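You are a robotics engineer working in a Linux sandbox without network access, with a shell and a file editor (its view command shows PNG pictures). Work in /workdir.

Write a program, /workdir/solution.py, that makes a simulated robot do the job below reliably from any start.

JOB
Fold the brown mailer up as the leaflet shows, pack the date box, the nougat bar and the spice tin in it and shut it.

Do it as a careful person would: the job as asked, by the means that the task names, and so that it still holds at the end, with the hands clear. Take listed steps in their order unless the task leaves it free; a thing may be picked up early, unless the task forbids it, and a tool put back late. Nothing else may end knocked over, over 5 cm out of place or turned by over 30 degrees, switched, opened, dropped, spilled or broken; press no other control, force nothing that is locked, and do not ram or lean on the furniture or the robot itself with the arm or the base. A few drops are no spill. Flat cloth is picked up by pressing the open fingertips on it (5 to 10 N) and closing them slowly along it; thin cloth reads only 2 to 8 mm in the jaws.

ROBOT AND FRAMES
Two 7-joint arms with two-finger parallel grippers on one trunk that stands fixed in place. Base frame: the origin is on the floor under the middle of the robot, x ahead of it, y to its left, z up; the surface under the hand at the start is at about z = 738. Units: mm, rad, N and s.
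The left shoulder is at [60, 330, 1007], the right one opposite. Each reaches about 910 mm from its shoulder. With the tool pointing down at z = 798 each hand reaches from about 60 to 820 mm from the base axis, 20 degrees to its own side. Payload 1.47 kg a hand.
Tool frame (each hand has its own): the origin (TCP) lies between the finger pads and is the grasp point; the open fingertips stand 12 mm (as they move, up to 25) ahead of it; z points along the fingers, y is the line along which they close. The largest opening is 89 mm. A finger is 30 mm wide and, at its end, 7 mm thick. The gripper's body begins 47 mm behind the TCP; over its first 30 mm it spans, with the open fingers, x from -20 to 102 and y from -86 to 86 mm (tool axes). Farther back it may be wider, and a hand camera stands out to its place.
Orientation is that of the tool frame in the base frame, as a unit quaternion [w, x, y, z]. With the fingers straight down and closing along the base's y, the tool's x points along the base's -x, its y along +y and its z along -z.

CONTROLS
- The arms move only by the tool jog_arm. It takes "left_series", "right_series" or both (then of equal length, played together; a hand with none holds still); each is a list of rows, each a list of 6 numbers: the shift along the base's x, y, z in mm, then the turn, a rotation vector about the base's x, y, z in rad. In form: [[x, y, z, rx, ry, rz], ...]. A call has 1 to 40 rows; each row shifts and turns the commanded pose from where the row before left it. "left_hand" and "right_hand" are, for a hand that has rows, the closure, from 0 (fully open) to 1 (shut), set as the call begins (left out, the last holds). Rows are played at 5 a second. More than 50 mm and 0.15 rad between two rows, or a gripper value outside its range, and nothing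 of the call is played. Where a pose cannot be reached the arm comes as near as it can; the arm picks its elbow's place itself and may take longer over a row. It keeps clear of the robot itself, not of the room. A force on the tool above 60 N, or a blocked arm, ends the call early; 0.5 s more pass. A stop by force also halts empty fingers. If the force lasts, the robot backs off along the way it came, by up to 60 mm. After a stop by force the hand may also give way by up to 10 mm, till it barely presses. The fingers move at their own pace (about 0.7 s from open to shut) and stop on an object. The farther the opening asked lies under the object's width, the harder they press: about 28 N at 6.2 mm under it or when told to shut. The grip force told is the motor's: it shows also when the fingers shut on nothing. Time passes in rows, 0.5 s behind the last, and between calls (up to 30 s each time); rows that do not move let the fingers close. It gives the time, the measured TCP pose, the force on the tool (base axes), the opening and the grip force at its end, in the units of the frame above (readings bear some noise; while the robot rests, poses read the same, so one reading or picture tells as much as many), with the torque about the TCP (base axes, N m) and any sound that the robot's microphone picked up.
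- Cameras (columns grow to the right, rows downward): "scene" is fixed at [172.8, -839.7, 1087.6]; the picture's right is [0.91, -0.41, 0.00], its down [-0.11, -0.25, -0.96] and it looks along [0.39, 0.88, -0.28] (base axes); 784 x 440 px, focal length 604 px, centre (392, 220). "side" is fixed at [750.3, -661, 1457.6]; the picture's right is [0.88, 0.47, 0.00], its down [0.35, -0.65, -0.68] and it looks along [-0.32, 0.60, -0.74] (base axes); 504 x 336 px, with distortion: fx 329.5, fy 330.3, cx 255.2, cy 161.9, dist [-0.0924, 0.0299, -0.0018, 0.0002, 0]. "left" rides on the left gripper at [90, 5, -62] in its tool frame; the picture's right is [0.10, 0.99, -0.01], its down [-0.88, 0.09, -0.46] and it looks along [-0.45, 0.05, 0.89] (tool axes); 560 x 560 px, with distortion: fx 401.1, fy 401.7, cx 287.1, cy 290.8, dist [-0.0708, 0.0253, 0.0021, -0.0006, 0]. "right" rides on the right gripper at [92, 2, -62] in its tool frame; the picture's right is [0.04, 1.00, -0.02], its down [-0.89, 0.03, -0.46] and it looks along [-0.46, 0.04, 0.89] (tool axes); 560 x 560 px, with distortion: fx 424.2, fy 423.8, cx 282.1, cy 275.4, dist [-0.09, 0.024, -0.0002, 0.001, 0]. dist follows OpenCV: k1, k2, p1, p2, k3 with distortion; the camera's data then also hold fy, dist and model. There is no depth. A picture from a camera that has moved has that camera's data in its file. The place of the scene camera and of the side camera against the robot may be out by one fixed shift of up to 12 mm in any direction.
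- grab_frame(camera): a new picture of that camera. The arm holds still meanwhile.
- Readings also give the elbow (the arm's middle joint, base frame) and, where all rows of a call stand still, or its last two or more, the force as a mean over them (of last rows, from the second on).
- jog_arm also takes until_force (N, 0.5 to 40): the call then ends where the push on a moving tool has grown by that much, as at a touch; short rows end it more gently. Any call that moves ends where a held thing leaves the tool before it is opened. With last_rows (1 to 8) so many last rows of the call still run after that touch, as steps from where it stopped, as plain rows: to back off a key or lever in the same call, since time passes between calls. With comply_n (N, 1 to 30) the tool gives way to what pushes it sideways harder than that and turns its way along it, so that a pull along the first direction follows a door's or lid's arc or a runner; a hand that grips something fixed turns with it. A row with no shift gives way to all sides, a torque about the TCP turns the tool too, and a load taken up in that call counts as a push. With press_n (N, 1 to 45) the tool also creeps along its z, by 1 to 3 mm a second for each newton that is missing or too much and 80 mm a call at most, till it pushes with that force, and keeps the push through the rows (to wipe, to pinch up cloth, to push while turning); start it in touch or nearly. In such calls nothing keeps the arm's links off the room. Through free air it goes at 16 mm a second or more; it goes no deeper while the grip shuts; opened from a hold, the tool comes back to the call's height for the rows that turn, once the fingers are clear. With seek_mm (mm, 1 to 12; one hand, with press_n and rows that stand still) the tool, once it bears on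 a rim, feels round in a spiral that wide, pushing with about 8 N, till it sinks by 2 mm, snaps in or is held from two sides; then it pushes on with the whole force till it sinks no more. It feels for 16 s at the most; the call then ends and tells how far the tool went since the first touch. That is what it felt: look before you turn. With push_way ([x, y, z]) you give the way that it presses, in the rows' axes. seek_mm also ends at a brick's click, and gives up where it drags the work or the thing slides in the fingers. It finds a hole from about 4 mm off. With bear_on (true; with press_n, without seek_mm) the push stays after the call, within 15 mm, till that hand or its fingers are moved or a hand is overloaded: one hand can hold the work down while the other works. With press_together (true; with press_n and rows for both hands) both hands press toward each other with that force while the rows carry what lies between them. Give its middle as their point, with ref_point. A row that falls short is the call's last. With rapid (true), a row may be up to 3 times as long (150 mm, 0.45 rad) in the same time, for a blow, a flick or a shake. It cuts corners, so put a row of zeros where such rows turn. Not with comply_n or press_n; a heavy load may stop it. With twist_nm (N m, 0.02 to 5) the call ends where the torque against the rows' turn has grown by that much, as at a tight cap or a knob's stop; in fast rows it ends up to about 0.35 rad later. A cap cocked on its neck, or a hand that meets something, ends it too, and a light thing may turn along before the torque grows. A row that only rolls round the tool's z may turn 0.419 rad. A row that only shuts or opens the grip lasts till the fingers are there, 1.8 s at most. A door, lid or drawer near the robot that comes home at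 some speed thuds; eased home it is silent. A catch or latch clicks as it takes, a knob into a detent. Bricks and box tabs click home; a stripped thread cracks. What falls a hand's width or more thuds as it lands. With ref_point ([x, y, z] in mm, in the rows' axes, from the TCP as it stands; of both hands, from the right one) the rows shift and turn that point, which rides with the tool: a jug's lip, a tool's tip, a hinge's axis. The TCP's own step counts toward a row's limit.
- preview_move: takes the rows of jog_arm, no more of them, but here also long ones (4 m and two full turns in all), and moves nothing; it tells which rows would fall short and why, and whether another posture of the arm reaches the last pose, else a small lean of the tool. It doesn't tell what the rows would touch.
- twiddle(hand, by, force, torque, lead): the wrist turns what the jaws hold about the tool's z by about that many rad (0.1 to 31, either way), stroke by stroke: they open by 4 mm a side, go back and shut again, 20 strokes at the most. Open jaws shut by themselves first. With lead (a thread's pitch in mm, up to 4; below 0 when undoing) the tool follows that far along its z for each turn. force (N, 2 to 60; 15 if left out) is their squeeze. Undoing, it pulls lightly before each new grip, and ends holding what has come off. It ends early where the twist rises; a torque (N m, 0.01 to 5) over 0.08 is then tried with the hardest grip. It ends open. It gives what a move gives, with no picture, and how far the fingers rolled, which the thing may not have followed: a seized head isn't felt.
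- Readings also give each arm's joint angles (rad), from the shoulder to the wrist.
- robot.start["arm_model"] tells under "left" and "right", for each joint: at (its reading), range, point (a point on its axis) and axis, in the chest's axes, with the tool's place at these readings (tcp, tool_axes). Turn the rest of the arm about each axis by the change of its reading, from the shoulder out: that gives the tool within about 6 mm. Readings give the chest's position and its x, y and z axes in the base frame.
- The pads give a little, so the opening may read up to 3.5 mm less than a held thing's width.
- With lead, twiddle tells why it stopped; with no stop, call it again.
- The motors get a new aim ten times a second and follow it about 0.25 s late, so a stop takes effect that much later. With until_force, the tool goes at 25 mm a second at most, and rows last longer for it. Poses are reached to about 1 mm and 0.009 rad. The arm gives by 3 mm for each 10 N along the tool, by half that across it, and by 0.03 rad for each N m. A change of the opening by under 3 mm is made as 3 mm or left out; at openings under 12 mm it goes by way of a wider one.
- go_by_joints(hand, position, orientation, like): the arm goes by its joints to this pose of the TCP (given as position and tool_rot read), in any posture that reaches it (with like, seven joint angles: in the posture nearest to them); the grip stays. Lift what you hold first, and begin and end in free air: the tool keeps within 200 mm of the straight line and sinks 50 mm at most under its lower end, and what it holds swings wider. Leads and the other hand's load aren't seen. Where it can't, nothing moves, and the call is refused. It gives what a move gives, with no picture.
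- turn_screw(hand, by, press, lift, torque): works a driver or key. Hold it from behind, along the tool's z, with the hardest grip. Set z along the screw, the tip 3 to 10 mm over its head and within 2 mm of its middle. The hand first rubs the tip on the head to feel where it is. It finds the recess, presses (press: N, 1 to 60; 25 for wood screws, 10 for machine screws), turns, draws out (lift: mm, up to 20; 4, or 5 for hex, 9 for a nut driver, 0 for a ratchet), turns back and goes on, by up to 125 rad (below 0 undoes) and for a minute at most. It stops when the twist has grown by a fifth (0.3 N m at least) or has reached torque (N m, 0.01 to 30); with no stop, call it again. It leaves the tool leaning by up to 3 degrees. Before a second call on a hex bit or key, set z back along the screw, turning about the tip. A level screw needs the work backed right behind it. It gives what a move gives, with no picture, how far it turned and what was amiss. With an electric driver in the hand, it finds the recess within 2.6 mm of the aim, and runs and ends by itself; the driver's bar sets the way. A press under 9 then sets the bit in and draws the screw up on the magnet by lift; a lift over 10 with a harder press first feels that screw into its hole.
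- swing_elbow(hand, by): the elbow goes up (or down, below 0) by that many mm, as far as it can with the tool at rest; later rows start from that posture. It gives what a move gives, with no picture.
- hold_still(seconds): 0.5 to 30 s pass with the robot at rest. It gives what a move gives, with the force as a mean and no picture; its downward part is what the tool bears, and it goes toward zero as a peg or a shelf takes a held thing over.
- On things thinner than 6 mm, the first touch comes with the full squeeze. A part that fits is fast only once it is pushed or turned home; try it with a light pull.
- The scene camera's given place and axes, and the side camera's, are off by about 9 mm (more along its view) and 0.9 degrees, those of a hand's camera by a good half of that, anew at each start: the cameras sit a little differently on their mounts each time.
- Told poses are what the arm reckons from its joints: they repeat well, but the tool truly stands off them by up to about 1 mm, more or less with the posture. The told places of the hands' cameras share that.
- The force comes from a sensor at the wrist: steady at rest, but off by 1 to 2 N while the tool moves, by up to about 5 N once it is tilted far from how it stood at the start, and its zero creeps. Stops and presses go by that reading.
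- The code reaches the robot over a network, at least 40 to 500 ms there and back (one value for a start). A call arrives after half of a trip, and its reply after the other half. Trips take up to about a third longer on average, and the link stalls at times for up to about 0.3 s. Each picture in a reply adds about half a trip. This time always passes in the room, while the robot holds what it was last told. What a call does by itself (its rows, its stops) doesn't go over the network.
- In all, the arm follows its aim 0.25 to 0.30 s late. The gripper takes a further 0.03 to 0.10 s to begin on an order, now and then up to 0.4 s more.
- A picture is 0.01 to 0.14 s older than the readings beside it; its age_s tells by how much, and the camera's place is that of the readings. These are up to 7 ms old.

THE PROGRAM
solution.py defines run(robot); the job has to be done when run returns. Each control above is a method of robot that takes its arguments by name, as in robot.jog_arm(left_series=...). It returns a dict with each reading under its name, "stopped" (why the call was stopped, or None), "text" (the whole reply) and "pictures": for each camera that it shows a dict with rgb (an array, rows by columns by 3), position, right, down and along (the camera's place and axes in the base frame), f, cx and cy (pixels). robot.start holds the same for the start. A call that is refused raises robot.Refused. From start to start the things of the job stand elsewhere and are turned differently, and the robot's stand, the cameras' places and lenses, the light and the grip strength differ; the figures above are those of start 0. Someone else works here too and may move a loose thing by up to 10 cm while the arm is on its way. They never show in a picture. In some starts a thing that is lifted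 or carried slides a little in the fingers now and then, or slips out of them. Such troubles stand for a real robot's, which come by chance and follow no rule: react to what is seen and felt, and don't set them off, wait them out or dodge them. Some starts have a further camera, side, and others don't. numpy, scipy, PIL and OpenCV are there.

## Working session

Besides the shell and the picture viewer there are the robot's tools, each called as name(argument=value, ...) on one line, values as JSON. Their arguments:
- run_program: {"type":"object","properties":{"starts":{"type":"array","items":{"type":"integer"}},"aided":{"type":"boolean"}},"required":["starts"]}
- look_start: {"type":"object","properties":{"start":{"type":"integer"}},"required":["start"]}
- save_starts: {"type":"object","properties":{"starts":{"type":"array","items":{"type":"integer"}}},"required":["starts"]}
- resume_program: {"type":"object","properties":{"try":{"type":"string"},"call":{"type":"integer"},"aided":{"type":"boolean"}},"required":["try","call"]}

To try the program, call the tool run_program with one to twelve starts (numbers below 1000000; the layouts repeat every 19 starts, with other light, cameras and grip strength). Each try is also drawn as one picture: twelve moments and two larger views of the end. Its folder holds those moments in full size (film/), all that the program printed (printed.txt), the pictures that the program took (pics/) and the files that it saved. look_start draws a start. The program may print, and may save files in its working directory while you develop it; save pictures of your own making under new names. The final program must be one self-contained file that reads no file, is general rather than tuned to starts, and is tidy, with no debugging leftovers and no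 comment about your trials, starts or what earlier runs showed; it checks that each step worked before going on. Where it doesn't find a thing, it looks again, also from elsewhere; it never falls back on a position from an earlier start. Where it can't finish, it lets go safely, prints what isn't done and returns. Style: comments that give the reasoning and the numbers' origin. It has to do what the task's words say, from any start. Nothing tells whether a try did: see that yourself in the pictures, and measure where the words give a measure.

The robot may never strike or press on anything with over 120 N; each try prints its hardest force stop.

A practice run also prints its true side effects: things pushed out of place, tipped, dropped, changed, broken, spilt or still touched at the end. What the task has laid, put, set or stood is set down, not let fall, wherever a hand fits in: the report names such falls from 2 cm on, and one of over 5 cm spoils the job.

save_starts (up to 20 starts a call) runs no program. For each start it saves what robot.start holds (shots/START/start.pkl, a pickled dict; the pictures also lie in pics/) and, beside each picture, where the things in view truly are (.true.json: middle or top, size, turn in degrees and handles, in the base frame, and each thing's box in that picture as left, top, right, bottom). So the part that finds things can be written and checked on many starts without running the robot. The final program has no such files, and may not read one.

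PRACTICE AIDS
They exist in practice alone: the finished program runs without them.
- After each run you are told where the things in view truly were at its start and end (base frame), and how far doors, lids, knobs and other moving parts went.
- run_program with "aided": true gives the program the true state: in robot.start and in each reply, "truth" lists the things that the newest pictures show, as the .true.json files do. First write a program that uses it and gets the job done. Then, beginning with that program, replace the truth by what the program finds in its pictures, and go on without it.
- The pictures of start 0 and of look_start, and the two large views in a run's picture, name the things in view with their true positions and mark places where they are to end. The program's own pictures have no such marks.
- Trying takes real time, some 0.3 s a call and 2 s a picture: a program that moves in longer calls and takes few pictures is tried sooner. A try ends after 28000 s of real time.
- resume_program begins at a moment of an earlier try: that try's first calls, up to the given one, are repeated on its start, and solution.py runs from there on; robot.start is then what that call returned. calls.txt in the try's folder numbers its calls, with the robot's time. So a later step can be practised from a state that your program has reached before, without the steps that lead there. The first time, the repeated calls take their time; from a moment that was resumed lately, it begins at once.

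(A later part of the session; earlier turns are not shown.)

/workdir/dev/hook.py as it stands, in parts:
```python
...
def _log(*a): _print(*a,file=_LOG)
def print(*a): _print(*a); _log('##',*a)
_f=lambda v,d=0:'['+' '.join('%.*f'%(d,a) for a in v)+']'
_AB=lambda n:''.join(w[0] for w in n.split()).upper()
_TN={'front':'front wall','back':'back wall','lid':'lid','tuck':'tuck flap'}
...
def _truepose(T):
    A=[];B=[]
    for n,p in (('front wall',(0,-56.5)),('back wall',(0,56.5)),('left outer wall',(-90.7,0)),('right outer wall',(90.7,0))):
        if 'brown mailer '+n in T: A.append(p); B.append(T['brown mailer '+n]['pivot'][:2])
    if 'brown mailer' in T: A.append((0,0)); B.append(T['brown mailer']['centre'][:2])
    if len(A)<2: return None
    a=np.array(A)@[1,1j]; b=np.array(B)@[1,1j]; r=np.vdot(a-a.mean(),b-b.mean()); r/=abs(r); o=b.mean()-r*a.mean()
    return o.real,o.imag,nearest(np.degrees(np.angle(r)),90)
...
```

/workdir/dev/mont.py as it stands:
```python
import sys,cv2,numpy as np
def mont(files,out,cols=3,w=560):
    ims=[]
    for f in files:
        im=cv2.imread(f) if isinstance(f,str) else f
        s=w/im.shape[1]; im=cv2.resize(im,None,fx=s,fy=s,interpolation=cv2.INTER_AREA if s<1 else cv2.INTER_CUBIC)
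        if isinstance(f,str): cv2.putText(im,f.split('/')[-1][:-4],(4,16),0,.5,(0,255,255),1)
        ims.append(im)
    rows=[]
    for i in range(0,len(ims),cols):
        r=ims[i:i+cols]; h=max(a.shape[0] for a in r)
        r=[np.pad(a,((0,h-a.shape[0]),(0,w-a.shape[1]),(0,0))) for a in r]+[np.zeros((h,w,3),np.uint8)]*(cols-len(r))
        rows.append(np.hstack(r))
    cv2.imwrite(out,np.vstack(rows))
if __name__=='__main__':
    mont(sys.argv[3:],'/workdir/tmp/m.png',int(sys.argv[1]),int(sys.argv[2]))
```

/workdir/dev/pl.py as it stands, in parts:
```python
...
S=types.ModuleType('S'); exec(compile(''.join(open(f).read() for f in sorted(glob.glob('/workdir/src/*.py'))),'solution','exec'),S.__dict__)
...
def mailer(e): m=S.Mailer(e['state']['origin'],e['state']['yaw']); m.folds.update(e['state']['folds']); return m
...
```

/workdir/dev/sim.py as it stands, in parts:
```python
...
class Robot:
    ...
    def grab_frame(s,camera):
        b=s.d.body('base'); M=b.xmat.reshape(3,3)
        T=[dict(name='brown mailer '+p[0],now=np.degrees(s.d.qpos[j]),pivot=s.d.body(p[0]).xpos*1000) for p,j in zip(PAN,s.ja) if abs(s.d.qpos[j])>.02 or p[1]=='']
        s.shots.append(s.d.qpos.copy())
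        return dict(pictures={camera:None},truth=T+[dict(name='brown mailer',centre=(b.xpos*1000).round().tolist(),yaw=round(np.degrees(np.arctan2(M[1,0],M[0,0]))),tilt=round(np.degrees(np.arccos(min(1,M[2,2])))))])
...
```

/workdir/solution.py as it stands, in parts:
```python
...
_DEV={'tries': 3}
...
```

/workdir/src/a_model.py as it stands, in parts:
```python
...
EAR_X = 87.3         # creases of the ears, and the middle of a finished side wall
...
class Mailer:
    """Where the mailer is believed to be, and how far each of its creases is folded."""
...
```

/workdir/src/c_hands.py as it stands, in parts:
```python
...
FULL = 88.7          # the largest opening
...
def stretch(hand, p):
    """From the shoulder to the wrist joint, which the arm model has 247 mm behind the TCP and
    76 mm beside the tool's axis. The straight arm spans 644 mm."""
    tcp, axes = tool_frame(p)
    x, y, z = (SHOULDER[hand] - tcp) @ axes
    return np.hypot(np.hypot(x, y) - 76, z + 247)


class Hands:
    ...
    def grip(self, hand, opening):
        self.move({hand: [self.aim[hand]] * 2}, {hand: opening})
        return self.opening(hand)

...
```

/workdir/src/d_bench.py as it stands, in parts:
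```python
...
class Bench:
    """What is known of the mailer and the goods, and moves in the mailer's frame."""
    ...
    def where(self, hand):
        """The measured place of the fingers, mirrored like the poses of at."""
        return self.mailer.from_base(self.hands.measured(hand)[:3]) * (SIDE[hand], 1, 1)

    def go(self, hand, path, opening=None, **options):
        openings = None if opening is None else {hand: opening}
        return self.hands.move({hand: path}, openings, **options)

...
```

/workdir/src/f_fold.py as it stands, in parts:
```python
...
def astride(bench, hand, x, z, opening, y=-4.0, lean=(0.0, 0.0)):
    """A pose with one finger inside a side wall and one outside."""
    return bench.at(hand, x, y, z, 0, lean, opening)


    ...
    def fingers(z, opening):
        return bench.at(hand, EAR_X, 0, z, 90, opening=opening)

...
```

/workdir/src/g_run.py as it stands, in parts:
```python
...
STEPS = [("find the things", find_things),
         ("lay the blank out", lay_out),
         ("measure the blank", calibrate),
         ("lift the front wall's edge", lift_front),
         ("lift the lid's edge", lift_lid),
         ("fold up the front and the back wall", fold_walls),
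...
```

```bash
cd /workdir; cp -r src tmp/src_040
cat > dev/st <<'E'
#!/bin/bash
# st RUNDIR STEP [TRY] [width]: the log lines of one step
awk -v s="$2" -v t="(try ${3:-0})" '/^== /{on=($2==s && index($0,t))} on' /workdir/runs/$1*/log.txt | cut -c1-${4:-165}
E
chmod +x dev/st; dev/st 040_start5 9; dev/st 040_start10 9
```

```text
== 9 fold the right side wall (try 0) call 251 t581
 252 pinch_ears:1232/look t583 R[-149.6 0.1 256.2]F[-0 0 -0]w88.3/0.1 
@253 look [505.8 1.6 739.6 84.7] err[0.8 0.8 -0.3] sh[0.81 0.81 0.81 0.81] F=74 B=74 LO=40(40)
 254 draw_ears:1216 t586 R[-87.0 0.6 78.9]F[-0 -0 -0]w56.4/0 
 255 draw_ears:1217 t588 R[-87.0 -0.5 58.3]F[-1 0 3]w56.8/0.7 
 256 draw_ears:1219 t589 R[-86.8 -0.8 55.0]F[-1 0 5]w43.5/0.1 
 257 draw_ears:1219 t591 R[-87.1 -0.5 51.4]F[-1 1 5]w31.2/0.1 
 258 draw_ears:1219 t592 R[-86.2 -0.5 48.4]F[-1 1 7]w21.3/0.1 
 259 draw_ears:1219 t593 R[-86.8 -0.4 45.0]F[-1 0 7]w10.8/0.1 
 260 pinch_ears:1235 t596 L[87.3 -0.3 29.9]F[0 -0 1]w40.1/0 R[-86.8 -0.5 44.8]F[-1 0 6]w10.8/0.1 
 261 pinch_ears:1237 t597 L[88.0 -0.8 6.7]F[1 1 3]w16.0/0.6 
 262 pinch:1225/grip t598 L[87.3 -0.2 5.9]F[0 -1 2]w3.2/25 
 263 pinch_ears:1239/lift t600 R[-86.7 0.4 122.9]F[-0 0 -0]w11.2/0.1 
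 264 roll_inner_wall:1292/look t602 R[-150.8 0.1 257.4]F[-0 0 -0]w88.7/0 
@265 look [504.6 2.0 739.6 84.9] err[-0.3 0.6 0.2] sh[0.51 0.51 0.51 0.51] LO=40(27)
 266 raise_outer_wall:1268 t610 R[-236.9 -8.5 16.4]F[2 1 -0]w0.0/23 
 267 raise_outer_wall:1271 t611 L[88.2 -2.4 6.5]F[-0 0 0]w2.9/25 
 268 raise_outer_wall:1272 t613 R[-200.2 -8.9 16.6]F[2 1 -0]w0.0/22 
 269 raise_outer_wall:1273 t615 L[88.1 -2.7 6.2]F[1 -0 2]w2.9/25 R[-189.9 -8.5 40.4]F[0 1 -1]w0.0/22 
 270 raise_outer_wall:1274/bear_down t616 L[87.8 -2.4 4.7]F[1 -1 14]w2.9/26 
 271 raise_outer_wall:1275 t621 L[88.0 -2.2 3.8]F[1 -2 13]w2.9/25 R[-96.6 -7.2 100.2]F[-0 0 0]w0.0/23 
 272 roll_inner_wall:1294 t623 L[88.3 -1.8 4.0]F[1 -1 14]w3.2/26 R[-55.3 -7.7 66.1]F[1 1 3]w0.0/22 
 273 roll_inner_wall:1295 t625 L[88.3 -1.8 3.6]F[1 -1 14]w3.2/25 R[-84.1 -8.0 63.0]F[-1 -0 2]w59.7/0.5 
 274 lock_inner_wall:1305 t627 L[88.5 -1.7 3.6]F[1 -1 14]w3.2/25 R[-85.0 -8.2 47.2]F[-6 3 13]w61.6/5.8 
 275 lock_inner_wall:1307 t628 L[94.2 -2.4 3.6]F[8 -2 15]w3.6/25 R[-80.2 -9.9 45.4]F[-16 -2 20]w48.5/11 
 276 lock_inner_wall:1307 t630 L[90.4 -1.1 3.7]F[4 0 15]w3.6/26 R[-75.8 -3.9 19.9]F[-1 -0 1]w35.5/0.4 
 277 lock_inner_wall:1307 t630 L[90.4 -1.1 3.7]F[3 0 15]w3.6/26 R[-77.2 -3.6 8.6]F[-1 1 3]w32.9/0.5 
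 278 lock_inner_wall:1309 t632 L[87.9 -0.6 3.7]F[-0 -1 14]w3.6/25 R[-85.3 -3.2 8.2]F[3 -0 -0]w2.9/25 
## Setback while trying to fold the right side wall: the side flap didn't come up
 279 ease_off:571 t634 L[85.7 -0.2 3.9]F[-2 0 4]w22.4/0.1 
 280 free:693/lift t635 L[88.1 -0.4 91.6]F[0 0 0]w22.0/0 
 281 ease_off:571 t636 R[-86.7 -4.3 8.0]F[0 -0 1]w20.7/0.1 
 282 free:693/lift t639 R[-87.4 -4.6 97.6]F[-0 0 -0]w20.7/0 
 283 let_go:707 t641 L[233.0 -14.5 149.6]F[0 0 1]w22.0/0 R[-225.2 -56.2 149.2]F[-0 0 -1]w20.7/0.1 
== 9 fold the right side wall (try 0) call 260 t635
 261 pinch_ears:1232/look t638 R[-150.1 -0.8 256.6]F[0 1 -0]w88.8/0 
@262 look [505.9 -0.9 741.7 87.5] err[1.0 -0.6 0.1] sh[0.86 0.86 0.86 0.86] F=75 B=75 LO=40(41)
 263 draw_ears:1216 t641 R[-86.4 -1.1 79.5]F[0 1 -0]w55.6/0.1 
 264 draw_ears:1217 t643 R[-87.1 -1.4 58.2]F[-0 1 2]w55.6/0.3 
 265 draw_ears:1219 t644 R[-86.8 -1.9 55.4]F[-0 1 4]w43.6/0.1 
 266 draw_ears:1219 t646 R[-86.7 -1.4 51.9]F[-0 1 4]w31.2/0 
 267 draw_ears:1219 t648 R[-86.9 -1.5 48.8]F[-0 1 4]w20.8/0 
 268 draw_ears:1219 t649 R[-86.6 -1.0 45.3]F[-0 1 4]w10.8/0.1 
 269 pinch_ears:1235 t652 L[87.2 -0.2 30.1]F[-0 0 0]w40.0/0.1 
 270 pinch_ears:1237 t654 L[87.6 -0.7 6.3]F[1 1 4]w16.0/0.5 
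 271 pinch:1225/grip t655 L[87.8 -1.0 5.8]F[1 -0 4]w3.2/25 
 272 pinch_ears:1239/lift t657 R[-87.1 -0.7 124.2]F[0 1 -0]w10.8/0.1 
 273 roll_inner_wall:1292/look t659 R[-150.0 0.4 256.5]F[0 1 -1]w88.8/0 
@274 look [503.7 -2.2 741.7 88.2] err[-0.9 -1.8 0.5] sh[0.48 0.48 0.48 0.48] LO=40(22)
 275 raise_outer_wall:1268 t667 R[-236.3 -8.1 16.1]F[0 0 -1]w0.0/23 
 276 raise_outer_wall:1271 t668 L[89.9 -4.0 6.3]F[0 0 1]w3.2/26 
 277 raise_outer_wall:1272 t669 R[-198.7 -7.8 16.1]F[0 1 -1]w0.0/22 
 278 raise_outer_wall:1273 t670 L[89.0 -4.4 5.8]F[1 0 3]w3.2/25 R[-188.8 -7.5 38.9]F[0 1 -2]w0.0/23 
 279 raise_outer_wall:1274/bear_down t672 L[89.4 -4.0 5.4]F[0 1 15]w2.8/26 
 280 raise_outer_wall:1275 t677 L[89.7 -3.9 4.7]F[0 -2 14]w2.8/25 R[-96.2 -8.1 100.0]F[-0 1 -0]w0.0/23 
 281 roll_inner_wall:1294 t679 L[89.8 -3.8 4.6]F[0 -2 14]w2.8/25 R[-55.8 -7.4 64.7]F[1 1 2]w0.0/23 
 282 roll_inner_wall:1295 t680 L[89.8 -3.8 4.6]F[1 -2 14]w2.8/25 R[-82.5 -7.0 63.7]F[1 1 2]w60.4/1.6 
 283 lock_inner_wall:1305 t682 L[89.5 -3.8 5.1]F[1 -1 15]w3.2/26 R[-83.1 -7.9 42.7]F[0 1 2]w60.4/0.2 
 284 lock_inner_wall:1307 t683 L[89.6 -3.8 5.1]F[1 -1 15]w3.2/25 R[-71.7 -3.8 35.8]F[0 0 1]w44.4/0.5 
 285 lock_inner_wall:1307 t684 L[89.6 -3.8 5.1]F[1 -0 16]w3.2/25 R[-75.1 -2.8 20.1]F[1 1 2]w36.0/0.6 
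 286 lock_inner_wall:1307 t686 L[89.6 -3.8 5.1]F[1 -1 15]w3.2/25 R[-76.8 -4.1 8.1]F[2 1 1]w33.2/0.7 
 287 lock_inner_wall:1309 t688 L[89.2 -3.6 5.1]F[-1 -1 15]w3.2/25 R[-82.2 -3.3 8.0]F[6 -1 -1]w17.2/28 
 288 lock_inner_wall:1317 t689 L[88.9 -3.5 4.9]F[-1 -1 14]w2.8/25 R[-86.4 -2.7 6.7]F[3 1 -0]w9.2/28 
 289 lock_inner_wall:1318/grip t690 L[88.9 -3.4 4.9]F[-1 -1 14]w2.8/25 R[-86.7 -3.6 7.3]F[1 1 -1]w24.4/0.3 
 290 lock_inner_wall:1319 t692 L[88.9 -3.4 4.8]F[-0 -1 14]w2.8/25 R[-86.8 -3.9 71.8]F[0 1 -0]w24.0/0 
 291 lock_inner_wall:1320 t693 L[88.9 -3.4 4.7]F[-0 -1 14]w2.8/25 R[-85.4 -3.6 66.4]F[-0 1 -0]w0.0/22 
 292 lock_inner_wall:1321 t696 L[89.0 -3.4 4.7]F[-0 -1 14]w2.8/26 R[-85.2 -3.1 61.0]F[-1 1 2]w0.0/21 stopped in row 9 (right hand): touch
 293 lock_inner_wall:1322 t697 L[89.0 -3.4 4.6]F[-0 -1 13]w2.8/25 R[-87.7 -4.2 71.1]F[-0 1 -1]w0.0/21 
 294 lock_inner_wall:1325 t699 L[89.0 -3.3 4.6]F[-0 -2 13]w2.8/26 R[-83.0 -7.7 16.8]F[-9 6 18]w44.0/9.4 
 295 lock_inner_wall:1309 t706 L[89.1 -3.4 4.5]F[-0 -2 14]w2.8/25 R[-83.4 -7.8 17.2]F[2 1 13]w44.0/8.9 
 296 lock_inner_wall:1317 t708 L[89.1 -3.4 4.5]F[-1 -2 13]w2.8/25 R[-88.9 -8.0 16.7]F[-6 4 16]w42.8/10 
 297 lock_inner_wall:1317 t709 L[89.1 -3.4 4.5]F[-0 -2 14]w2.8/25 R[-89.3 -8.0 16.5]F[-6 2 14]w42.4/9.2 
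 298 lock_inner_wall:1317 t710 L[89.1 -3.4 4.5]F[-0 -2 13]w2.8/25 R[-89.4 -8.0 16.4]F[-6 3 14]w42.0/8.8 
 299 lock_inner_wall:1318/grip t718 L[89.1 -3.3 4.5]F[-0 -1 14]w2.8/25 R[-89.3 -8.2 18.0]F[-0 1 3]w33.6/12 
 300 lock_inner_wall:1319 t719 L[89.1 -3.3 4.5]F[-0 -1 14]w2.8/25 R[-87.5 -4.4 71.1]F[0 1 -0]w30.4/3.6 stopped in row 3 (right hand): the held thing left the tool
 301 lock_inner_wall:1319 t720 L[89.1 -3.3 4.5]F[-0 -1 15]w2.8/24 R[-87.7 -4.1 72.2]F[-0 1 -1]w30.4/3 
 302 lock_inner_wall:1320 t721 L[89.1 -3.3 4.4]F[-0 -1 14]w2.8/25 R[-86.2 -3.3 66.8]F[0 1 -1]w30.4/13 
 303 lock_inner_wall:1321 t724 L[89.1 -3.3 4.4]F[-0 -1 13]w2.8/25 R[-86.3 -3.6 49.6]F[0 1 -1]w30.4/12 
 304 lock_inner_wall:1322 t725 L[89.1 -3.3 4.4]F[0 -1 14]w2.8/25 R[-87.7 -4.1 71.4]F[-0 1 -1]w30.4/12 
 305 lock_inner_wall:1325 t727 L[89.1 -3.2 4.4]F[0 -0 14]w2.8/26 R[-78.4 -3.9 8.4]F[3 0 1]w36.8/0 
 306 lock_inner_wall:1309 t730 L[89.2 -3.2 4.4]F[-0 -1 13]w3.2/25 R[-85.6 -3.7 8.4]F[3 -0 -1]w3.2/25 
## Setback while trying to fold the right side wall: the side flap didn't come up
 307 ease_off:571 t731 L[86.4 -2.7 4.7]F[-3 0 5]w21.6/0.2 
 308 free:693/lift t733 L[89.8 -1.3 91.6]F[-0 0 0]w20.8/0 
 309 ease_off:571 t734 R[-86.8 -4.2 8.5]F[2 0 1]w20.8/0 
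 310 free:693/lift t736 R[-87.6 -3.5 97.6]F[-0 1 -1]w20.8/0.1 
 311 let_go:707 t738 L[231.8 -29.1 149.2]F[-0 0 1]w20.8/0 R[-229.0 -44.6 149.4]F[-0 1 -2]w20.8/0 
```

```bash
cd /workdir && dev/st 040_start0 9 | sed -n 14,34p; dev/st 039_start3 9 | sed -n 16,32p
```

```text
 280 roll_inner_wall:1292/look t635 R[-149.9 0.2 257.0]F[1 1 -0]w88.7/0.1 
@281 look [508.8 -0.2 738.6 87.0] err[-1.6 -1.3 0.0] sh[0.54 0.54 0.54 0.54] LO=40(25)
 282 raise_outer_wall:1268 t643 R[-237.1 -7.8 16.0]F[1 1 -1]w0.0/19 
 283 raise_outer_wall:1271 t644 L[89.2 -1.0 5.5]F[-1 0 1]w2.9/25 
 284 raise_outer_wall:1272 t645 R[-200.2 -7.4 16.0]F[1 1 -1]w0.0/19 
 285 raise_outer_wall:1273 t646 L[88.1 -1.6 5.3]F[-0 0 3]w3.2/25 R[-189.7 -7.3 39.0]F[1 1 -2]w0.0/22 
 286 raise_outer_wall:1274/bear_down t648 L[88.2 -1.3 4.5]F[-1 -3 12]w2.9/25 
 287 raise_outer_wall:1275 t652 L[88.7 -0.7 4.1]F[-0 -1 14]w3.2/26 R[-96.5 -7.5 100.6]F[0 1 -0]w0.0/19 
 288 roll_inner_wall:1294 t654 L[88.9 -0.5 4.0]F[-0 -0 14]w3.2/25 R[-56.7 -7.3 65.6]F[1 -0 2]w0.0/20 
 289 roll_inner_wall:1295 t655 L[88.9 -0.5 4.0]F[-0 -0 14]w3.2/26 R[-84.9 -7.3 63.8]F[1 0 1]w60.3/0.8 
 290 lock_inner_wall:1305 t657 L[88.9 -0.5 4.0]F[-0 -1 14]w3.2/26 R[-82.2 -7.3 44.5]F[2 2 4]w61.2/1.7 
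 291 lock_inner_wall:1307 t658 L[88.9 -0.5 3.9]F[-0 -1 14]w3.2/25 R[-72.7 -3.3 35.5]F[1 1 1]w44.4/0.3 
 292 lock_inner_wall:1307 t660 L[88.9 -0.5 3.9]F[-0 -0 14]w3.2/24 R[-76.3 -3.0 20.4]F[3 0 0]w36.0/1.1 
 293 lock_inner_wall:1307 t661 L[88.9 -0.5 3.9]F[-0 -0 14]w3.2/25 R[-78.0 -4.0 8.4]F[2 0 1]w33.1/0.3 
 294 lock_inner_wall:1309 t663 L[89.1 -0.4 3.8]F[-0 -1 14]w3.2/25 R[-85.6 -3.2 8.5]F[4 -0 2]w9.3/28 
 295 lock_inner_wall:1318/grip t664 L[89.1 -0.4 3.8]F[-1 -1 13]w3.2/25 R[-87.8 -3.7 7.8]F[1 1 -0]w24.1/0.1 
 296 lock_inner_wall:1319 t666 L[89.0 -0.4 3.8]F[-0 -0 14]w3.2/25 R[-88.4 -3.2 71.8]F[1 1 -0]w24.1/0 
 297 lock_inner_wall:1320 t667 L[89.0 -0.4 3.8]F[-0 0 14]w3.2/25 R[-86.1 -3.6 66.5]F[1 1 -0]w0.0/22 
 298 lock_inner_wall:1321 t669 L[89.2 -0.4 3.8]F[-0 -1 14]w3.2/25 R[-85.5 -4.1 61.3]F[1 1 1]w0.0/21 heard: click, click | stopped in row 9 (right hand): touch
 299 lock_inner_wall:1322 t670 L[89.2 -0.4 3.8]F[-0 -0 15]w3.2/25 R[-88.3 -2.9 71.3]F[1 1 -0]w0.0/22 
 300 ease_off:571 t671 L[88.3 -0.3 4.1]F[-1 -0 5]w20.9/0.1 
 229 raise_outer_wall:1236 t617 R[-235.9 -8.5 16.7]F[0 -0 0]w0.0/13 
 230 raise_outer_wall:1239 t618 L[91.2 3.2 5.7]F[0 1 2]w2.9/18 
 231 raise_outer_wall:1240 t619 R[-199.5 -8.9 16.7]F[0 0 0]w0.0/13 
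 232 raise_outer_wall:1241 t621 L[89.1 3.1 5.4]F[0 1 2]w2.9/18 R[-189.1 -8.4 39.6]F[-1 -0 -0]w0.0/15 
 233 raise_outer_wall:1242/bear_down t623 L[89.8 3.3 5.1]F[-1 -3 12]w3.2/18 
 234 raise_outer_wall:1243 t627 L[90.1 3.5 4.7]F[-0 -1 14]w3.2/18 R[-95.7 -8.4 101.4]F[-1 -1 0]w0.0/13 
 235 roll_inner_wall:1262 t629 L[90.1 3.6 4.7]F[-1 -2 13]w3.2/19 R[-55.3 -8.0 65.8]F[0 -0 2]w0.0/13 
 236 roll_inner_wall:1263 t630 L[90.1 3.6 4.6]F[-0 -1 14]w3.2/18 R[-83.7 -8.2 63.8]F[0 -1 2]w60.0/0.3 
 237 lock_inner_wall:1273 t632 L[90.1 3.6 4.6]F[-0 -2 13]w3.2/18 R[-82.1 -8.2 43.9]F[-0 -0 4]w60.4/0 
 238 lock_inner_wall:1275 t634 L[90.1 3.6 4.6]F[-0 -1 13]w3.2/18 R[-72.1 -3.6 36.5]F[-0 -1 2]w44.5/0.1 
 239 lock_inner_wall:1275 t635 L[90.1 3.6 4.6]F[-0 -2 13]w3.2/18 R[-75.1 -3.8 20.7]F[1 -1 2]w35.1/0.1 
 240 lock_inner_wall:1275 t636 L[90.1 3.6 4.6]F[-0 -1 13]w3.2/18 R[-77.0 -4.1 7.9]F[1 -0 1]w32.5/0.7 
 241 lock_inner_wall:1277 t638 L[89.7 3.4 4.4]F[-0 -1 14]w3.2/18 R[-85.6 -3.3 9.2]F[3 0 0]w9.7/21 
 242 lock_inner_wall:1286/grip t640 L[89.7 3.4 4.4]F[-1 -1 13]w3.2/18 R[-87.6 -3.8 8.2]F[-0 -0 -0]w24.3/0 
 243 lock_inner_wall:1287 t641 L[89.7 3.4 4.4]F[-1 -1 13]w3.2/18 R[-87.5 -3.2 71.7]F[-1 -0 -0]w24.3/0.2 
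 244 lock_inner_wall:1288 t643 L[89.7 3.4 4.3]F[-1 -1 13]w3.2/19 R[-85.5 -3.8 66.5]F[-0 -0 0]w0.0/15 
 245 lock_inner_wall:1289 t646 L[89.7 3.4 4.3]F[-0 -1 14]w3.2/18 R[-85.5 -3.9 61.5]F[-1 0 2]w0.0/16 heard: click, click | stopped in row 8 (right hand): touch
```

```bash
cd /workdir && cat > dev/xp.py <<'E'

# ---- experiment helpers
def tr(b,tag='',cams=('scene',),keys=('outer','top','inner','ear','front wall','back wall')):
    b.robot.T={}
    for c in cams:
        try: b.robot.grab_frame(camera=c)
        except Exception as e: _log('no',c)
    T=b.robot.T; _log('@%d'%b.robot.n,tag,_f(_truepose(T) or [],1),' '.join('%s=%.1f'%(_AB(n),T['brown mailer '+t]['now']) for n,t in _TN.items() if 'brown mailer '+t in T and any(k in t for k in keys)))
def place(b,x,y,z,yaw): b.mailer.origin[:]=x,y,z; b.mailer.yaw=yaw
def only(f): STEPS[:]=[('x',f)]*(_DEV.get('first',0)+1); _DEV['tries']=1
E
cat > tmp/x1.py <<'E'
def x(b):
    place(b,503.7,-2.2,741.7,88.2); hand='right'; fingers=partial(astride,b,hand); b.hands.aim[hand]=fingers(EAR_X,8,20)
    C=('scene','right')
    tr(b,'pinched',C)
    b.hands.grip(hand,24); tr(b,'released',C)
    b.go(hand,fingers(EAR_X,72,20)); tr(b,'up',C)
    b.go(hand,[fingers(86,72,0),fingers(86,67,0)],0)
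    b.go(hand,fingers(86,50,0),speed=10,until_force=18); tr(b,'pressed',C)
    b.go(hand,fingers(EAR_X,72,0)); tr(b,'up',C)
    b.go(hand,[fingers(60,150,FULL)]*3,FULL); tr(b,'view',('right','left','side'))
only(x)
E
cat dev/xp.py tmp/x1.py > tmp/x.py; dev/mk first=9 run=040_start10 extra=tmp/x.py
```

```text
resume at call 260
```

resume_program(try="040_start10", call=288, aided=true)

```text
start 10: the program ran to its end; ended at 704 s after 19 calls; force stops 0; side effects: parcel is still touched; parcel right front ear is still touched; parcel right back ear is still touched; parcel right side is still touched; picture: runs/041_start10/film.png
truly, at the start (base frame, mm): brown mailer middle [449.0, -32.0, 744.0], turned 169.0 degrees; date box middle [589.0, -384.0, 751.0], turned 119.0 degrees; brown mailer inside top [448.0, -36.0, 745.0], turned 169.0 degrees; nougat bar middle [487.0, 230.0, 751.0], turned 127.0 degrees; spice tin middle [440.0, -409.0, 752.0], turned -105.0 degrees; brown mailer tuck flap middle [400.0, -277.0, 744.0], turned to -0.0 degrees (shut 90.0, open 0.0); brown mailer left lid wing middle [514.0, -219.0, 744.0], turned to 0.0 degrees (shut 90.0, open 0.0); brown mailer lid middle [415.0, -199.0, 744.0], turned to -0.0 degrees (shut 90.0, open 0.0); brown mailer front wall middle [466.0, 51.0, 744.0], turned to 0.0 degrees (shut 90.0, open 0.0); brown mailer left back ear middle [542.0, -137.0, 744.0], turned to 0.0 degrees (shut 90.0, open 0.0); brown mailer back wall middle [432.0, -116.0, 744.0], turned to -0.0 degrees (shut 90.0, open 0.0); brown mailer right lid wing middle [317.0, -179.0, 744.0], turned to 0.0 degrees (shut 90.0, open 0.0); brown mailer right front ear middle [356.0, 72.0, 744.0], turned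 to -0.0 degrees (shut 90.0, open 0.0); brown mailer left front ear middle [576.0, 28.0, 744.0], turned to -0.0 degrees (shut 90.0, open 0.0); brown mailer right outer wall middle [331.0, -9.0, 744.0], turned to -0.0 degrees (shut 90.0, open 0.0); brown mailer left outer wall middle [567.0, -56.0, 744.0], turned to -0.0 degrees (shut 90.0, open 0.0)
truly, at the end (base frame, mm): brown mailer middle [505.0, -1.0, 744.0], turned 88.0 degrees; date box middle [589.0, -384.0, 751.0], turned 119.0 degrees; brown mailer inside top [501.0, 0.0, 745.0], turned 88.0 degrees; nougat bar middle [406.0, 312.0, 751.0], turned 45.0 degrees; spice tin middle [440.0, -409.0, 752.0], turned -105.0 degrees; brown mailer right front ear middle [539.0, 86.0, 771.0], turned to 90.0 degrees (shut 90.0, open 0.0); brown mailer right back ear middle [476.0, 88.0, 772.0], turned to 90.0 degrees (shut 90.0, open 0.0); brown mailer right outer wall middle [509.0, 118.0, 754.0], turned to 19.6 degrees (shut 90.0, open 0.0); brown mailer right wall top middle [511.0, 148.0, 765.0], turned to 1.0 degrees (shut 90.0, open 0.0); brown mailer left lid wing middle [442.0, -99.0, 858.0], turned to -0.1 degrees (shut 90.0, open 0.0); brown mailer right inner wall middle [512.0, 178.0, 776.0], turned to 1.1 degrees (shut 90.0, open 0.0); brown mailer tuck flap middle [444.0, 2.0, 937.0], turned to 1.0 degrees (shut 90.0, open 0.0); brown mailer lid middle [446.0, 2.0, 857.0], turned to -0.4 degrees (shut 90.0, open 0.0); brown mailer front wall middle [560.0, -3.0, 773.0], turned to 91.9 degrees (shut 90.0, open 0.0); brown mailer left inner wall middle [501.0, -100.0, 806.0], turned to 60.1 degrees (shut 90.0, open 0.0); brown mailer back wall middle [448.0, 2.0, 773.0], turned to 88.9 degrees (shut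 90.0, open 0.0)
truly, parts that move: brown mailer tuck flap turns from 90 (shut) to 0 (open) degrees: -0 at the start, -0 to 1.1 on the way, 1 at the end; brown mailer left lid wing turns from 90 (shut) to 0 (open) degrees: 0 at the start, -0.1 to 0 on the way, -0.1 at the end; brown mailer lid turns from 90 (shut) to 0 (open) degrees: -0 at the start, -0.4 to 1 on the way, -0.4 at the end; brown mailer front wall turns from 90 (shut) to 0 (open) degrees: 0 at the start, 0 to 126.2 on the way, 91.9 at the end; brown mailer left back ear turns from 90 (shut) to 0 (open) degrees: 0 at the start, 0 to 150.6 on the way, 89.2 at the end; brown mailer back wall turns from 90 (shut) to 0 (open) degrees: -0 at the start, -0 to 131.4 on the way, 88.9 at the end; brown mailer right lid wing turns from 90 (shut) to 0 (open) degrees: 0 at the start, 0 to 0.1 on the way, 0.1 at the end; brown mailer right front ear turns from 90 (shut) to 0 (open) degrees: -0 at the start, -0 to 153.6 on the way, 90 at the end
The mailer is folded, packed and shut.
```

```bash
cd /workdir; cat runs/041_start10/log.txt | cut -c1-200; python dev/pl.py 041 5 300
```

```text
== 9 x (try 0) call 260 t689
@262 pinched [504.6 -0.4 87.7] F=91.5 LFE=90.1 LBE=90.1 LO=19.6 LT=1.0 LI=1.1 RFE=89.6 RBE=89.6 RO=90.0 RT=69.4 RI=110.7
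 263 x:1730/grip t691 L[88.8 -3.7 4.7]F[-1 -1 14]w3.2/25 R[-86.2 -3.8 7.6]F[1 0 -0]w24.4/0.2 
@265 released [504.6 -0.7 87.8] F=91.5 LFE=90.1 LBE=90.1 LO=19.6 LT=1.0 LI=1.1 RFE=89.5 RBE=89.5 RO=89.6 RT=68.8 RI=102.9
 266 x:1731 t694 L[88.9 -3.7 4.6]F[-1 -1 14]w2.8/25 R[-86.9 -3.2 71.7]F[0 1 -0]w24.0/0 
@268 up [504.7 -0.7 87.8] LFE=90.0 LBE=90.0 LO=19.6 LT=1.0 LI=1.1 RFE=89.2 RBE=89.2 RO=55.4 RT=48.3 RI=61.3
 269 x:1732 t696 L[88.9 -3.7 4.6]F[-0 -1 14]w2.8/25 R[-85.0 -4.2 66.2]F[0 1 -0]w0.0/21 
 270 x:1733 t698 L[88.9 -3.7 4.5]F[-1 -2 14]w2.8/25 R[-85.2 -3.2 61.0]F[-0 1 2]w0.0/21 stopped in row 9 (right hand): touch
@272 pressed [504.7 -0.7 87.8] LFE=90.0 LBE=90.0 LO=19.6 LT=1.0 LI=1.1 RFE=89.5 RBE=91.1 RO=49.6 RT=52.2 RI=68.7
 273 x:1734 t700 L[88.9 -3.7 4.5]F[-0 -2 14]w2.8/25 R[-87.6 -4.4 71.0]F[-0 1 -0]w0.0/21 
@275 up [504.7 -0.7 87.8] LFE=90.0 LBE=90.0 LO=19.6 LT=1.0 LI=1.1 RFE=89.5 RBE=89.2 RO=49.8 RT=47.9 RI=60.8
 276 x:1735 t703 L[88.9 -3.6 4.4]F[-1 -1 13]w2.8/25 R[-60.1 -4.0 149.6]F[-0 1 -1]w88.8/0 
@279 view [504.6 -0.7 87.7] F=91.9 B=88.9 LFE=90.0 LBE=90.0 LO=19.6 LT=1.0 LI=1.1 RI=60.1
## The mailer is folded, packed and shut.
## end t703 real 44 cpu 1
```

View /workdir/tmp/m.png

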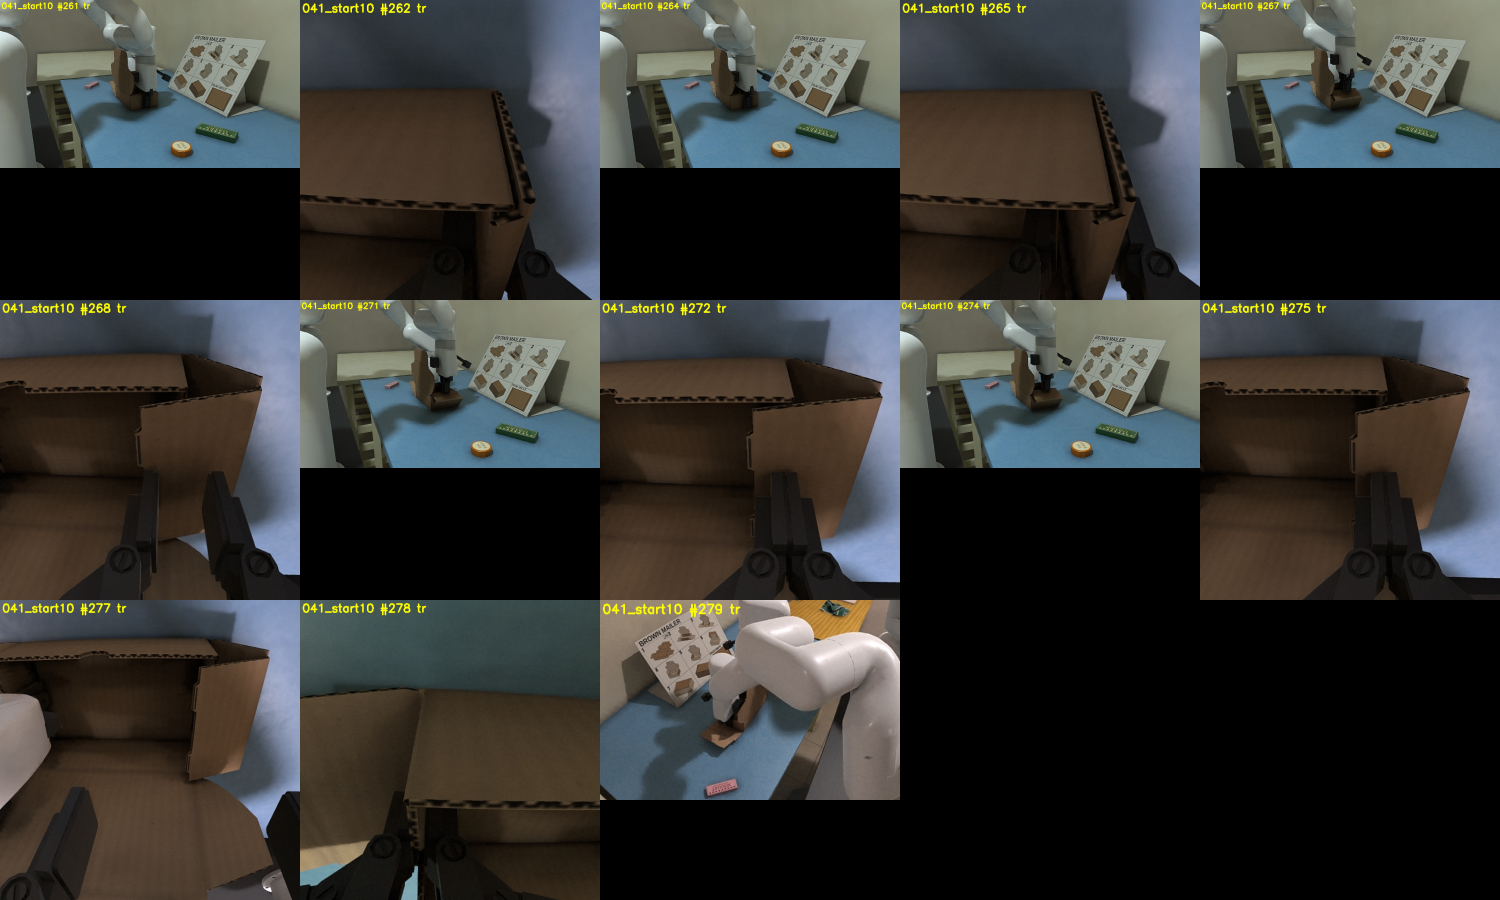

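```bash
cd /workdir && cat > tmp/x1.py <<'E'
def x(b):
    place(b,503.7,-2.2,741.7,88.2); hand='right'; fingers=partial(astride,b,hand); b.hands.aim[hand]=fingers(EAR_X,8,20)
    t=partial(tr,b,cams=('scene','right'),keys=('left outer','left wall top','left inner'))
    for z in (4,0,-3):
        b.go(hand,fingers(EAR_X,z,20),speed=10); t('down %d'%z)
    b.go(hand,fingers(EAR_X,3,20),speed=20)
    b.hands.grip(hand,13); t('13')
    b.go(hand,fingers(EAR_X,25,20),speed=40); t('25 up')
    b.hands.grip(hand,0); t('pinch')
    for z in (15,5):
        b.go(hand,fingers(EAR_X,z,20),speed=10); t('down %d'%z)
    b.go(hand,fingers(EAR_X,12,20),speed=20)
    b.hands.grip(hand,24); t('released')
    b.go(hand,fingers(EAR_X,72,20)); t('up')
only(x)
E
cat dev/xp.py tmp/x1.py > tmp/x.py; dev/mk first=9 run=040_start10 extra=tmp/x.py
```

```text
resume at call 260
```

resume_program(try="040_start10", call=288, aided=true)

```text
start 10: the program ran to its end; ended at 715 s after 32 calls; force stops 0; side effects: parcel is still touched; parcel right front ear is still touched; parcel right back ear is still touched; parcel right side is still touched; picture: runs/042_start10/film.png
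truly, at the start (base frame, mm): brown mailer middle [449.0, -32.0, 744.0], turned 169.0 degrees; date box middle [589.0, -384.0, 751.0], turned 119.0 degrees; brown mailer inside top [448.0, -36.0, 745.0], turned 169.0 degrees; nougat bar middle [487.0, 230.0, 751.0], turned 127.0 degrees; spice tin middle [440.0, -409.0, 752.0], turned -105.0 degrees; brown mailer tuck flap middle [400.0, -277.0, 744.0], turned to -0.0 degrees (shut 90.0, open 0.0); brown mailer left lid wing middle [514.0, -219.0, 744.0], turned to 0.0 degrees (shut 90.0, open 0.0); brown mailer lid middle [415.0, -199.0, 744.0], turned to -0.0 degrees (shut 90.0, open 0.0); brown mailer front wall middle [466.0, 51.0, 744.0], turned to 0.0 degrees (shut 90.0, open 0.0); brown mailer left back ear middle [542.0, -137.0, 744.0], turned to 0.0 degrees (shut 90.0, open 0.0); brown mailer back wall middle [432.0, -116.0, 744.0], turned to -0.0 degrees (shut 90.0, open 0.0); brown mailer right lid wing middle [317.0, -179.0, 744.0], turned to 0.0 degrees (shut 90.0, open 0.0); brown mailer right front ear middle [356.0, 72.0, 744.0], turned to -0.0 degrees (shut 90.0, open 0.0); brown mailer left front ear middle [576.0, 28.0, 744.0], turned to -0.0 degrees (shut 90.0, open 0.0); brown mailer right outer wall middle [331.0, -9.0, 744.0], turned to -0.0 degrees (shut 90.0, open 0.0); brown mailer left outer wall middle [567.0, -56.0, 744.0], turned to -0.0 degrees (shut 90.0, open 0.0)
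truly, at the end (base frame, mm): brown mailer middle [505.0, -1.0, 744.0], turned 88.0 degrees; date box middle [589.0, -384.0, 751.0], turned 119.0 degrees; brown mailer inside top [501.0, 0.0, 745.0], turned 88.0 degrees; nougat bar middle [406.0, 312.0, 751.0], turned 45.0 degrees; spice tin middle [440.0, -409.0, 752.0], turned -105.0 degrees; brown mailer right front ear middle [539.0, 86.0, 771.0], turned to 90.1 degrees (shut 90.0, open 0.0); brown mailer right back ear middle [476.0, 88.0, 772.0], turned to 90.0 degrees (shut 90.0, open 0.0); brown mailer right outer wall middle [509.0, 118.0, 754.0], turned to 19.6 degrees (shut 90.0, open 0.0); brown mailer left inner wall middle [501.0, -99.0, 804.0], turned to 66.0 degrees (shut 90.0, open 0.0); brown mailer left wall top middle [500.0, -127.0, 793.0], turned to 47.4 degrees (shut 90.0, open 0.0); brown mailer right wall top middle [510.0, 148.0, 765.0], turned to 1.0 degrees (shut 90.0, open 0.0); brown mailer left lid wing middle [441.0, -99.0, 858.0], turned to -0.1 degrees (shut 90.0, open 0.0); brown mailer left front ear middle [532.0, -90.0, 771.0], turned to 89.1 degrees (shut 90.0, open 0.0); brown mailer left outer wall middle [501.0, -109.0, 767.0], turned to 51.6 degrees (shut 90.0, open 0.0); brown mailer left back ear middle [469.0, -87.0, 772.0], turned to 89.2 degrees (shut 90.0, open 0.0); brown mailer right inner wall middle [511.0, 178.0, 776.0], turned to 1.1 degrees (shut 90.0, open 0.0)
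truly, parts that move: brown mailer tuck flap turns from 90 (shut) to 0 (open) degrees: -0 at the start, -0 to -0 on the way, -0 at the end; brown mailer left lid wing turns from 90 (shut) to 0 (open) degrees: 0 at the start, -0.1 to 0 on the way, -0.1 at the end; brown mailer lid turns from 90 (shut) to 0 (open) degrees: -0 at the start, -0 to -0 on the way, -0 at the end; brown mailer front wall turns from 90 (shut) to 0 (open) degrees: 0 at the start, 0 to 91.5 on the way, 91.5 at the end; brown mailer left back ear turns from 90 (shut) to 0 (open) degrees: 0 at the start, 0 to 89.2 on the way, 89.2 at the end; brown mailer back wall turns from 90 (shut) to 0 (open) degrees: -0 at the start, -0 to 88.4 on the way, 88.4 at the end; brown mailer right lid wing turns from 90 (shut) to 0 (open) degrees: 0 at the start, 0 to 0 on the way, 0 at the end; brown mailer right front ear turns from 90 (shut) to 0 (open) degrees: -0 at the start, -0 to 90.2 on the way, 90.1 at the end
The mailer is folded, packed and shut.
```

```bash
cd /workdir; cat runs/042_start10/log.txt | cut -c1-200
```

```text
== 9 x (try 0) call 260 t689
 261 x:1730 t690 L[88.9 -3.8 4.7]F[-1 -1 14]w3.2/25 R[-86.5 -3.0 7.0]F[1 5 6]w9.2/28 
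@263 down 4 [504.6 -0.4 87.7] RO=90.0 RT=69.4 RI=110.6
 264 x:1730 t692 L[88.9 -3.7 4.7]F[-1 -2 13]w3.2/25 R[-86.5 -3.1 7.0]F[-2 9 14]w9.2/27 
@266 down 0 [504.6 -0.4 87.7] RO=90.0 RT=69.5 RI=110.6
 267 x:1730 t694 L[88.9 -3.7 4.7]F[-1 -2 13]w3.2/25 R[-86.5 -3.1 7.0]F[-3 11 20]w9.2/28 
@269 down -3 [504.6 -0.4 87.7] RO=90.0 RT=69.5 RI=110.5
 270 x:1731 t696 L[88.9 -3.7 4.7]F[-1 -2 13]w3.2/25 R[-86.5 -3.2 7.0]F[-0 6 8]w9.2/28 
 271 x:1732/grip t698 L[88.9 -3.7 4.7]F[-1 -1 15]w3.2/25 R[-86.2 -3.0 7.0]F[1 0 -1]w13.2/0.5 
@273 13 [504.6 -0.4 87.7] RO=89.8 RT=69.2 RI=108.4
 274 x:1733 t700 L[88.9 -3.7 4.7]F[-0 -1 15]w3.2/25 R[-86.1 -3.7 24.5]F[2 1 -2]w13.6/1.2 
@276 25 up [504.6 -0.6 87.7] RO=89.7 RT=68.9 RI=107.3
 277 x:1734/grip t703 L[88.8 -3.6 4.6]F[-1 -1 14]w3.2/25 R[-86.5 -3.5 23.7]F[0 1 -1]w9.2/28 
@279 pinch [504.6 -0.7 87.8] RO=90.0 RT=69.4 RI=110.7
 280 x:1736 t705 L[88.7 -3.5 4.5]F[-1 -2 14]w3.2/25 R[-86.5 -3.5 22.6]F[-4 8 14]w9.2/28 
@282 down 15 [504.6 -0.7 87.8] RO=90.0 RT=69.1 RI=110.9
 283 x:1736 t708 L[88.7 -3.5 4.5]F[-1 -3 12]w3.2/25 R[-86.4 -3.6 22.3]F[-10 17 36]w9.2/28 
@285 down 5 [504.6 -0.7 87.8] RO=90.0 RT=69.6 RI=110.5
 286 x:1737 t710 L[88.8 -3.5 4.5]F[-1 -2 13]w3.2/25 R[-86.4 -3.7 22.3]F[-6 11 21]w9.2/28 
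 287 x:1738/grip t712 L[88.9 -3.5 4.5]F[-1 -1 14]w3.2/25 R[-86.2 -4.0 21.7]F[1 1 -0]w24.4/0.8 
@289 released [504.6 -0.7 87.8] RO=89.3 RT=68.8 RI=99.5
 290 x:1739 t714 L[88.8 -3.5 4.4]F[-1 -1 14]w3.2/26 R[-87.1 -3.2 71.8]F[0 1 -1]w24.4/0 
@292 up [504.7 -0.7 87.8] RO=51.6 RT=47.4 RI=66.0
## The mailer is folded, packed and shut.
## end t714 real 86 cpu 1
```

```bash
cd /workdir
python - <<'E'
import sys; sys.path.insert(0,'dev')
from pl import *
b=S.Bench.__new__(S.Bench)
for x in (500,510,525):
  for yaw in (80,90,98):
    b.mailer=S.Mailer((x,0,738),yaw)
    print(x,yaw,[[round(S.stretch(h,S.astride(b,h,87.3,15,13,20,(0,-l)))) for l in (0,30,35,40)] for h in S.HANDS])
E
cat > tmp/x1.py <<'E'
def x(b):
    place(b,503.7,-2.2,741.7,88.2); hand='right'; fingers=partial(astride,b,hand); b.hands.aim[hand]=fingers(EAR_X,8,20)
    t=partial(tr,b,cams=('scene','right'),keys=('left outer','left wall top','left inner'))
    X=b.where(hand)[0]+1
    b.hands.grip(hand,13)
    b.go(hand,[fingers(X,22,13),fingers(X,27,13,20,(0,-35))],speed=40); t('tilted')
    b.go(hand,fingers(X,8,13,20,(0,-35)),speed=10,until_force=6); t('touch')
    z=b.where(hand)[2]
    b.go(hand,fingers(X,z-7,13,20,(0,-35)),speed=10); t('pressed')
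    b.hands.grip(hand,0); t('pinch')
    b.hands.grip(hand,13); t('13')
    b.go(hand,[fingers(X,27,13,20,(0,-35))]*2,20,speed=40); t('released')
    b.go(hand,fingers(EAR_X,72,20)); t('up')
only(x)
E
cat dev/xp.py tmp/x1.py > tmp/x.py; dev/mk first=9 run=040_start10 extra=tmp/x.py
```

```text
500 80 [[422, 561, 584, 606], [399, 515, 535, 554]]
500 90 [[409, 539, 561, 582], [409, 539, 561, 582]]
500 98 [[401, 520, 540, 560], [419, 557, 580, 601]]
510 80 [[431, 571, 593, 615], [408, 524, 544, 563]]
510 90 [[418, 549, 570, 591], [418, 549, 570, 591]]
510 98 [[410, 529, 549, 569], [428, 566, 589, 611]]
525 80 [[444, 584, 607, 629], [421, 538, 558, 577]]
525 90 [[431, 563, 584, 605], [431, 563, 584, 605]]
525 98 [[423, 543, 563, 583], [441, 580, 603, 625]]
resume at call 260
```

resume_program(try="040_start10", call=288, aided=true)

```text
start 10: the program ran to its end; ended at 710 s after 22 calls; force stops 0; side effects: parcel is still touched; parcel right front ear is still touched; parcel right back ear is still touched; parcel right side is still touched; parcel left inner is still touched; picture: runs/043_start10/film.png
truly, at the start (base frame, mm): brown mailer middle [449.0, -32.0, 744.0], turned 169.0 degrees; date box middle [589.0, -384.0, 751.0], turned 119.0 degrees; brown mailer inside top [448.0, -36.0, 745.0], turned 169.0 degrees; nougat bar middle [487.0, 230.0, 751.0], turned 127.0 degrees; spice tin middle [440.0, -409.0, 752.0], turned -105.0 degrees; brown mailer tuck flap middle [400.0, -277.0, 744.0], turned to -0.0 degrees (shut 90.0, open 0.0); brown mailer left lid wing middle [514.0, -219.0, 744.0], turned to 0.0 degrees (shut 90.0, open 0.0); brown mailer lid middle [415.0, -199.0, 744.0], turned to -0.0 degrees (shut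 90.0, open 0.0); brown mailer front wall middle [466.0, 51.0, 744.0], turned to 0.0 degrees (shut 90.0, open 0.0); brown mailer left back ear middle [542.0, -137.0, 744.0], turned to 0.0 degrees (shut 90.0, open 0.0); brown mailer back wall middle [432.0, -116.0, 744.0], turned to -0.0 degrees (shut 90.0, open 0.0); brown mailer right lid wing middle [317.0, -179.0, 744.0], turned to 0.0 degrees (shut 90.0, open 0.0); brown mailer right front ear middle [356.0, 72.0, 744.0], turned to -0.0 degrees (shut 90.0, open 0.0); brown mailer left front ear middle [576.0, 28.0, 744.0], turned to -0.0 degrees (shut 90.0, open 0.0); brown mailer right outer wall middle [331.0, -9.0, 744.0], turned to -0.0 degrees (shut 90.0, open 0.0); brown mailer left outer wall middle [567.0, -56.0, 744.0], turned to -0.0 degrees (shut 90.0, open 0.0)
truly, at the end (base frame, mm): brown mailer middle [505.0, -1.0, 744.0], turned 88.0 degrees; date box middle [589.0, -384.0, 751.0], turned 119.0 degrees; brown mailer inside top [501.0, 0.0, 745.0], turned 88.0 degrees; nougat bar middle [406.0, 312.0, 751.0], turned 45.0 degrees; spice tin middle [440.0, -409.0, 752.0], turned -105.0 degrees; brown mailer right front ear middle [539.0, 85.0, 771.0], turned to 90.1 degrees (shut 90.0, open 0.0); brown mailer left inner wall middle [501.0, -98.0, 805.0], turned to 63.9 degrees (shut 90.0, open 0.0); brown mailer right back ear middle [476.0, 88.0, 772.0], turned to 90.0 degrees (shut 90.0, open 0.0); brown mailer right outer wall middle [509.0, 118.0, 754.0], turned to 19.6 degrees (shut 90.0, open 0.0); brown mailer left wall top middle [500.0, -126.0, 793.0], turned to 47.4 degrees (shut 90.0, open 0.0); brown mailer right wall top middle [510.0, 148.0, 765.0], turned to 1.0 degrees (shut 90.0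, open 0.0); brown mailer left lid wing middle [441.0, -99.0, 858.0], turned to -0.1 degrees (shut 90.0, open 0.0); brown mailer left front ear middle [532.0, -90.0, 771.0], turned to 89.0 degrees (shut 90.0, open 0.0); brown mailer left outer wall middle [501.0, -109.0, 767.0], turned to 52.3 degrees (shut 90.0, open 0.0); brown mailer left back ear middle [469.0, -87.0, 772.0], turned to 89.2 degrees (shut 90.0, open 0.0); brown mailer right inner wall middle [512.0, 178.0, 776.0], turned to 1.1 degrees (shut 90.0, open 0.0)
truly, parts that move: brown mailer tuck flap turns from 90 (shut) to 0 (open) degrees: -0 at the start, -0 to -0 on the way, -0 at the end; brown mailer left lid wing turns from 90 (shut) to 0 (open) degrees: 0 at the start, -0.1 to 0 on the way, -0.1 at the end; brown mailer lid turns from 90 (shut) to 0 (open) degrees: -0 at the start, -0 to -0 on the way, -0 at the end; brown mailer front wall turns from 90 (shut) to 0 (open) degrees: 0 at the start, 0 to 91.5 on the way, 91.5 at the end; brown mailer left back ear turns from 90 (shut) to 0 (open) degrees: 0 at the start, 0 to 89.2 on the way, 89.2 at the end; brown mailer back wall turns from 90 (shut) to 0 (open) degrees: -0 at the start, -0 to 88.7 on the way, 88.7 at the end; brown mailer right lid wing turns from 90 (shut) to 0 (open) degrees: 0 at the start, 0 to 0.1 on the way, 0.1 at the end; brown mailer right front ear turns from 90 (shut) to 0 (open) degrees: -0 at the start, -0 to 90.2 on the way, 90.1 at the end
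The mailer is folded, packed and shut.
```

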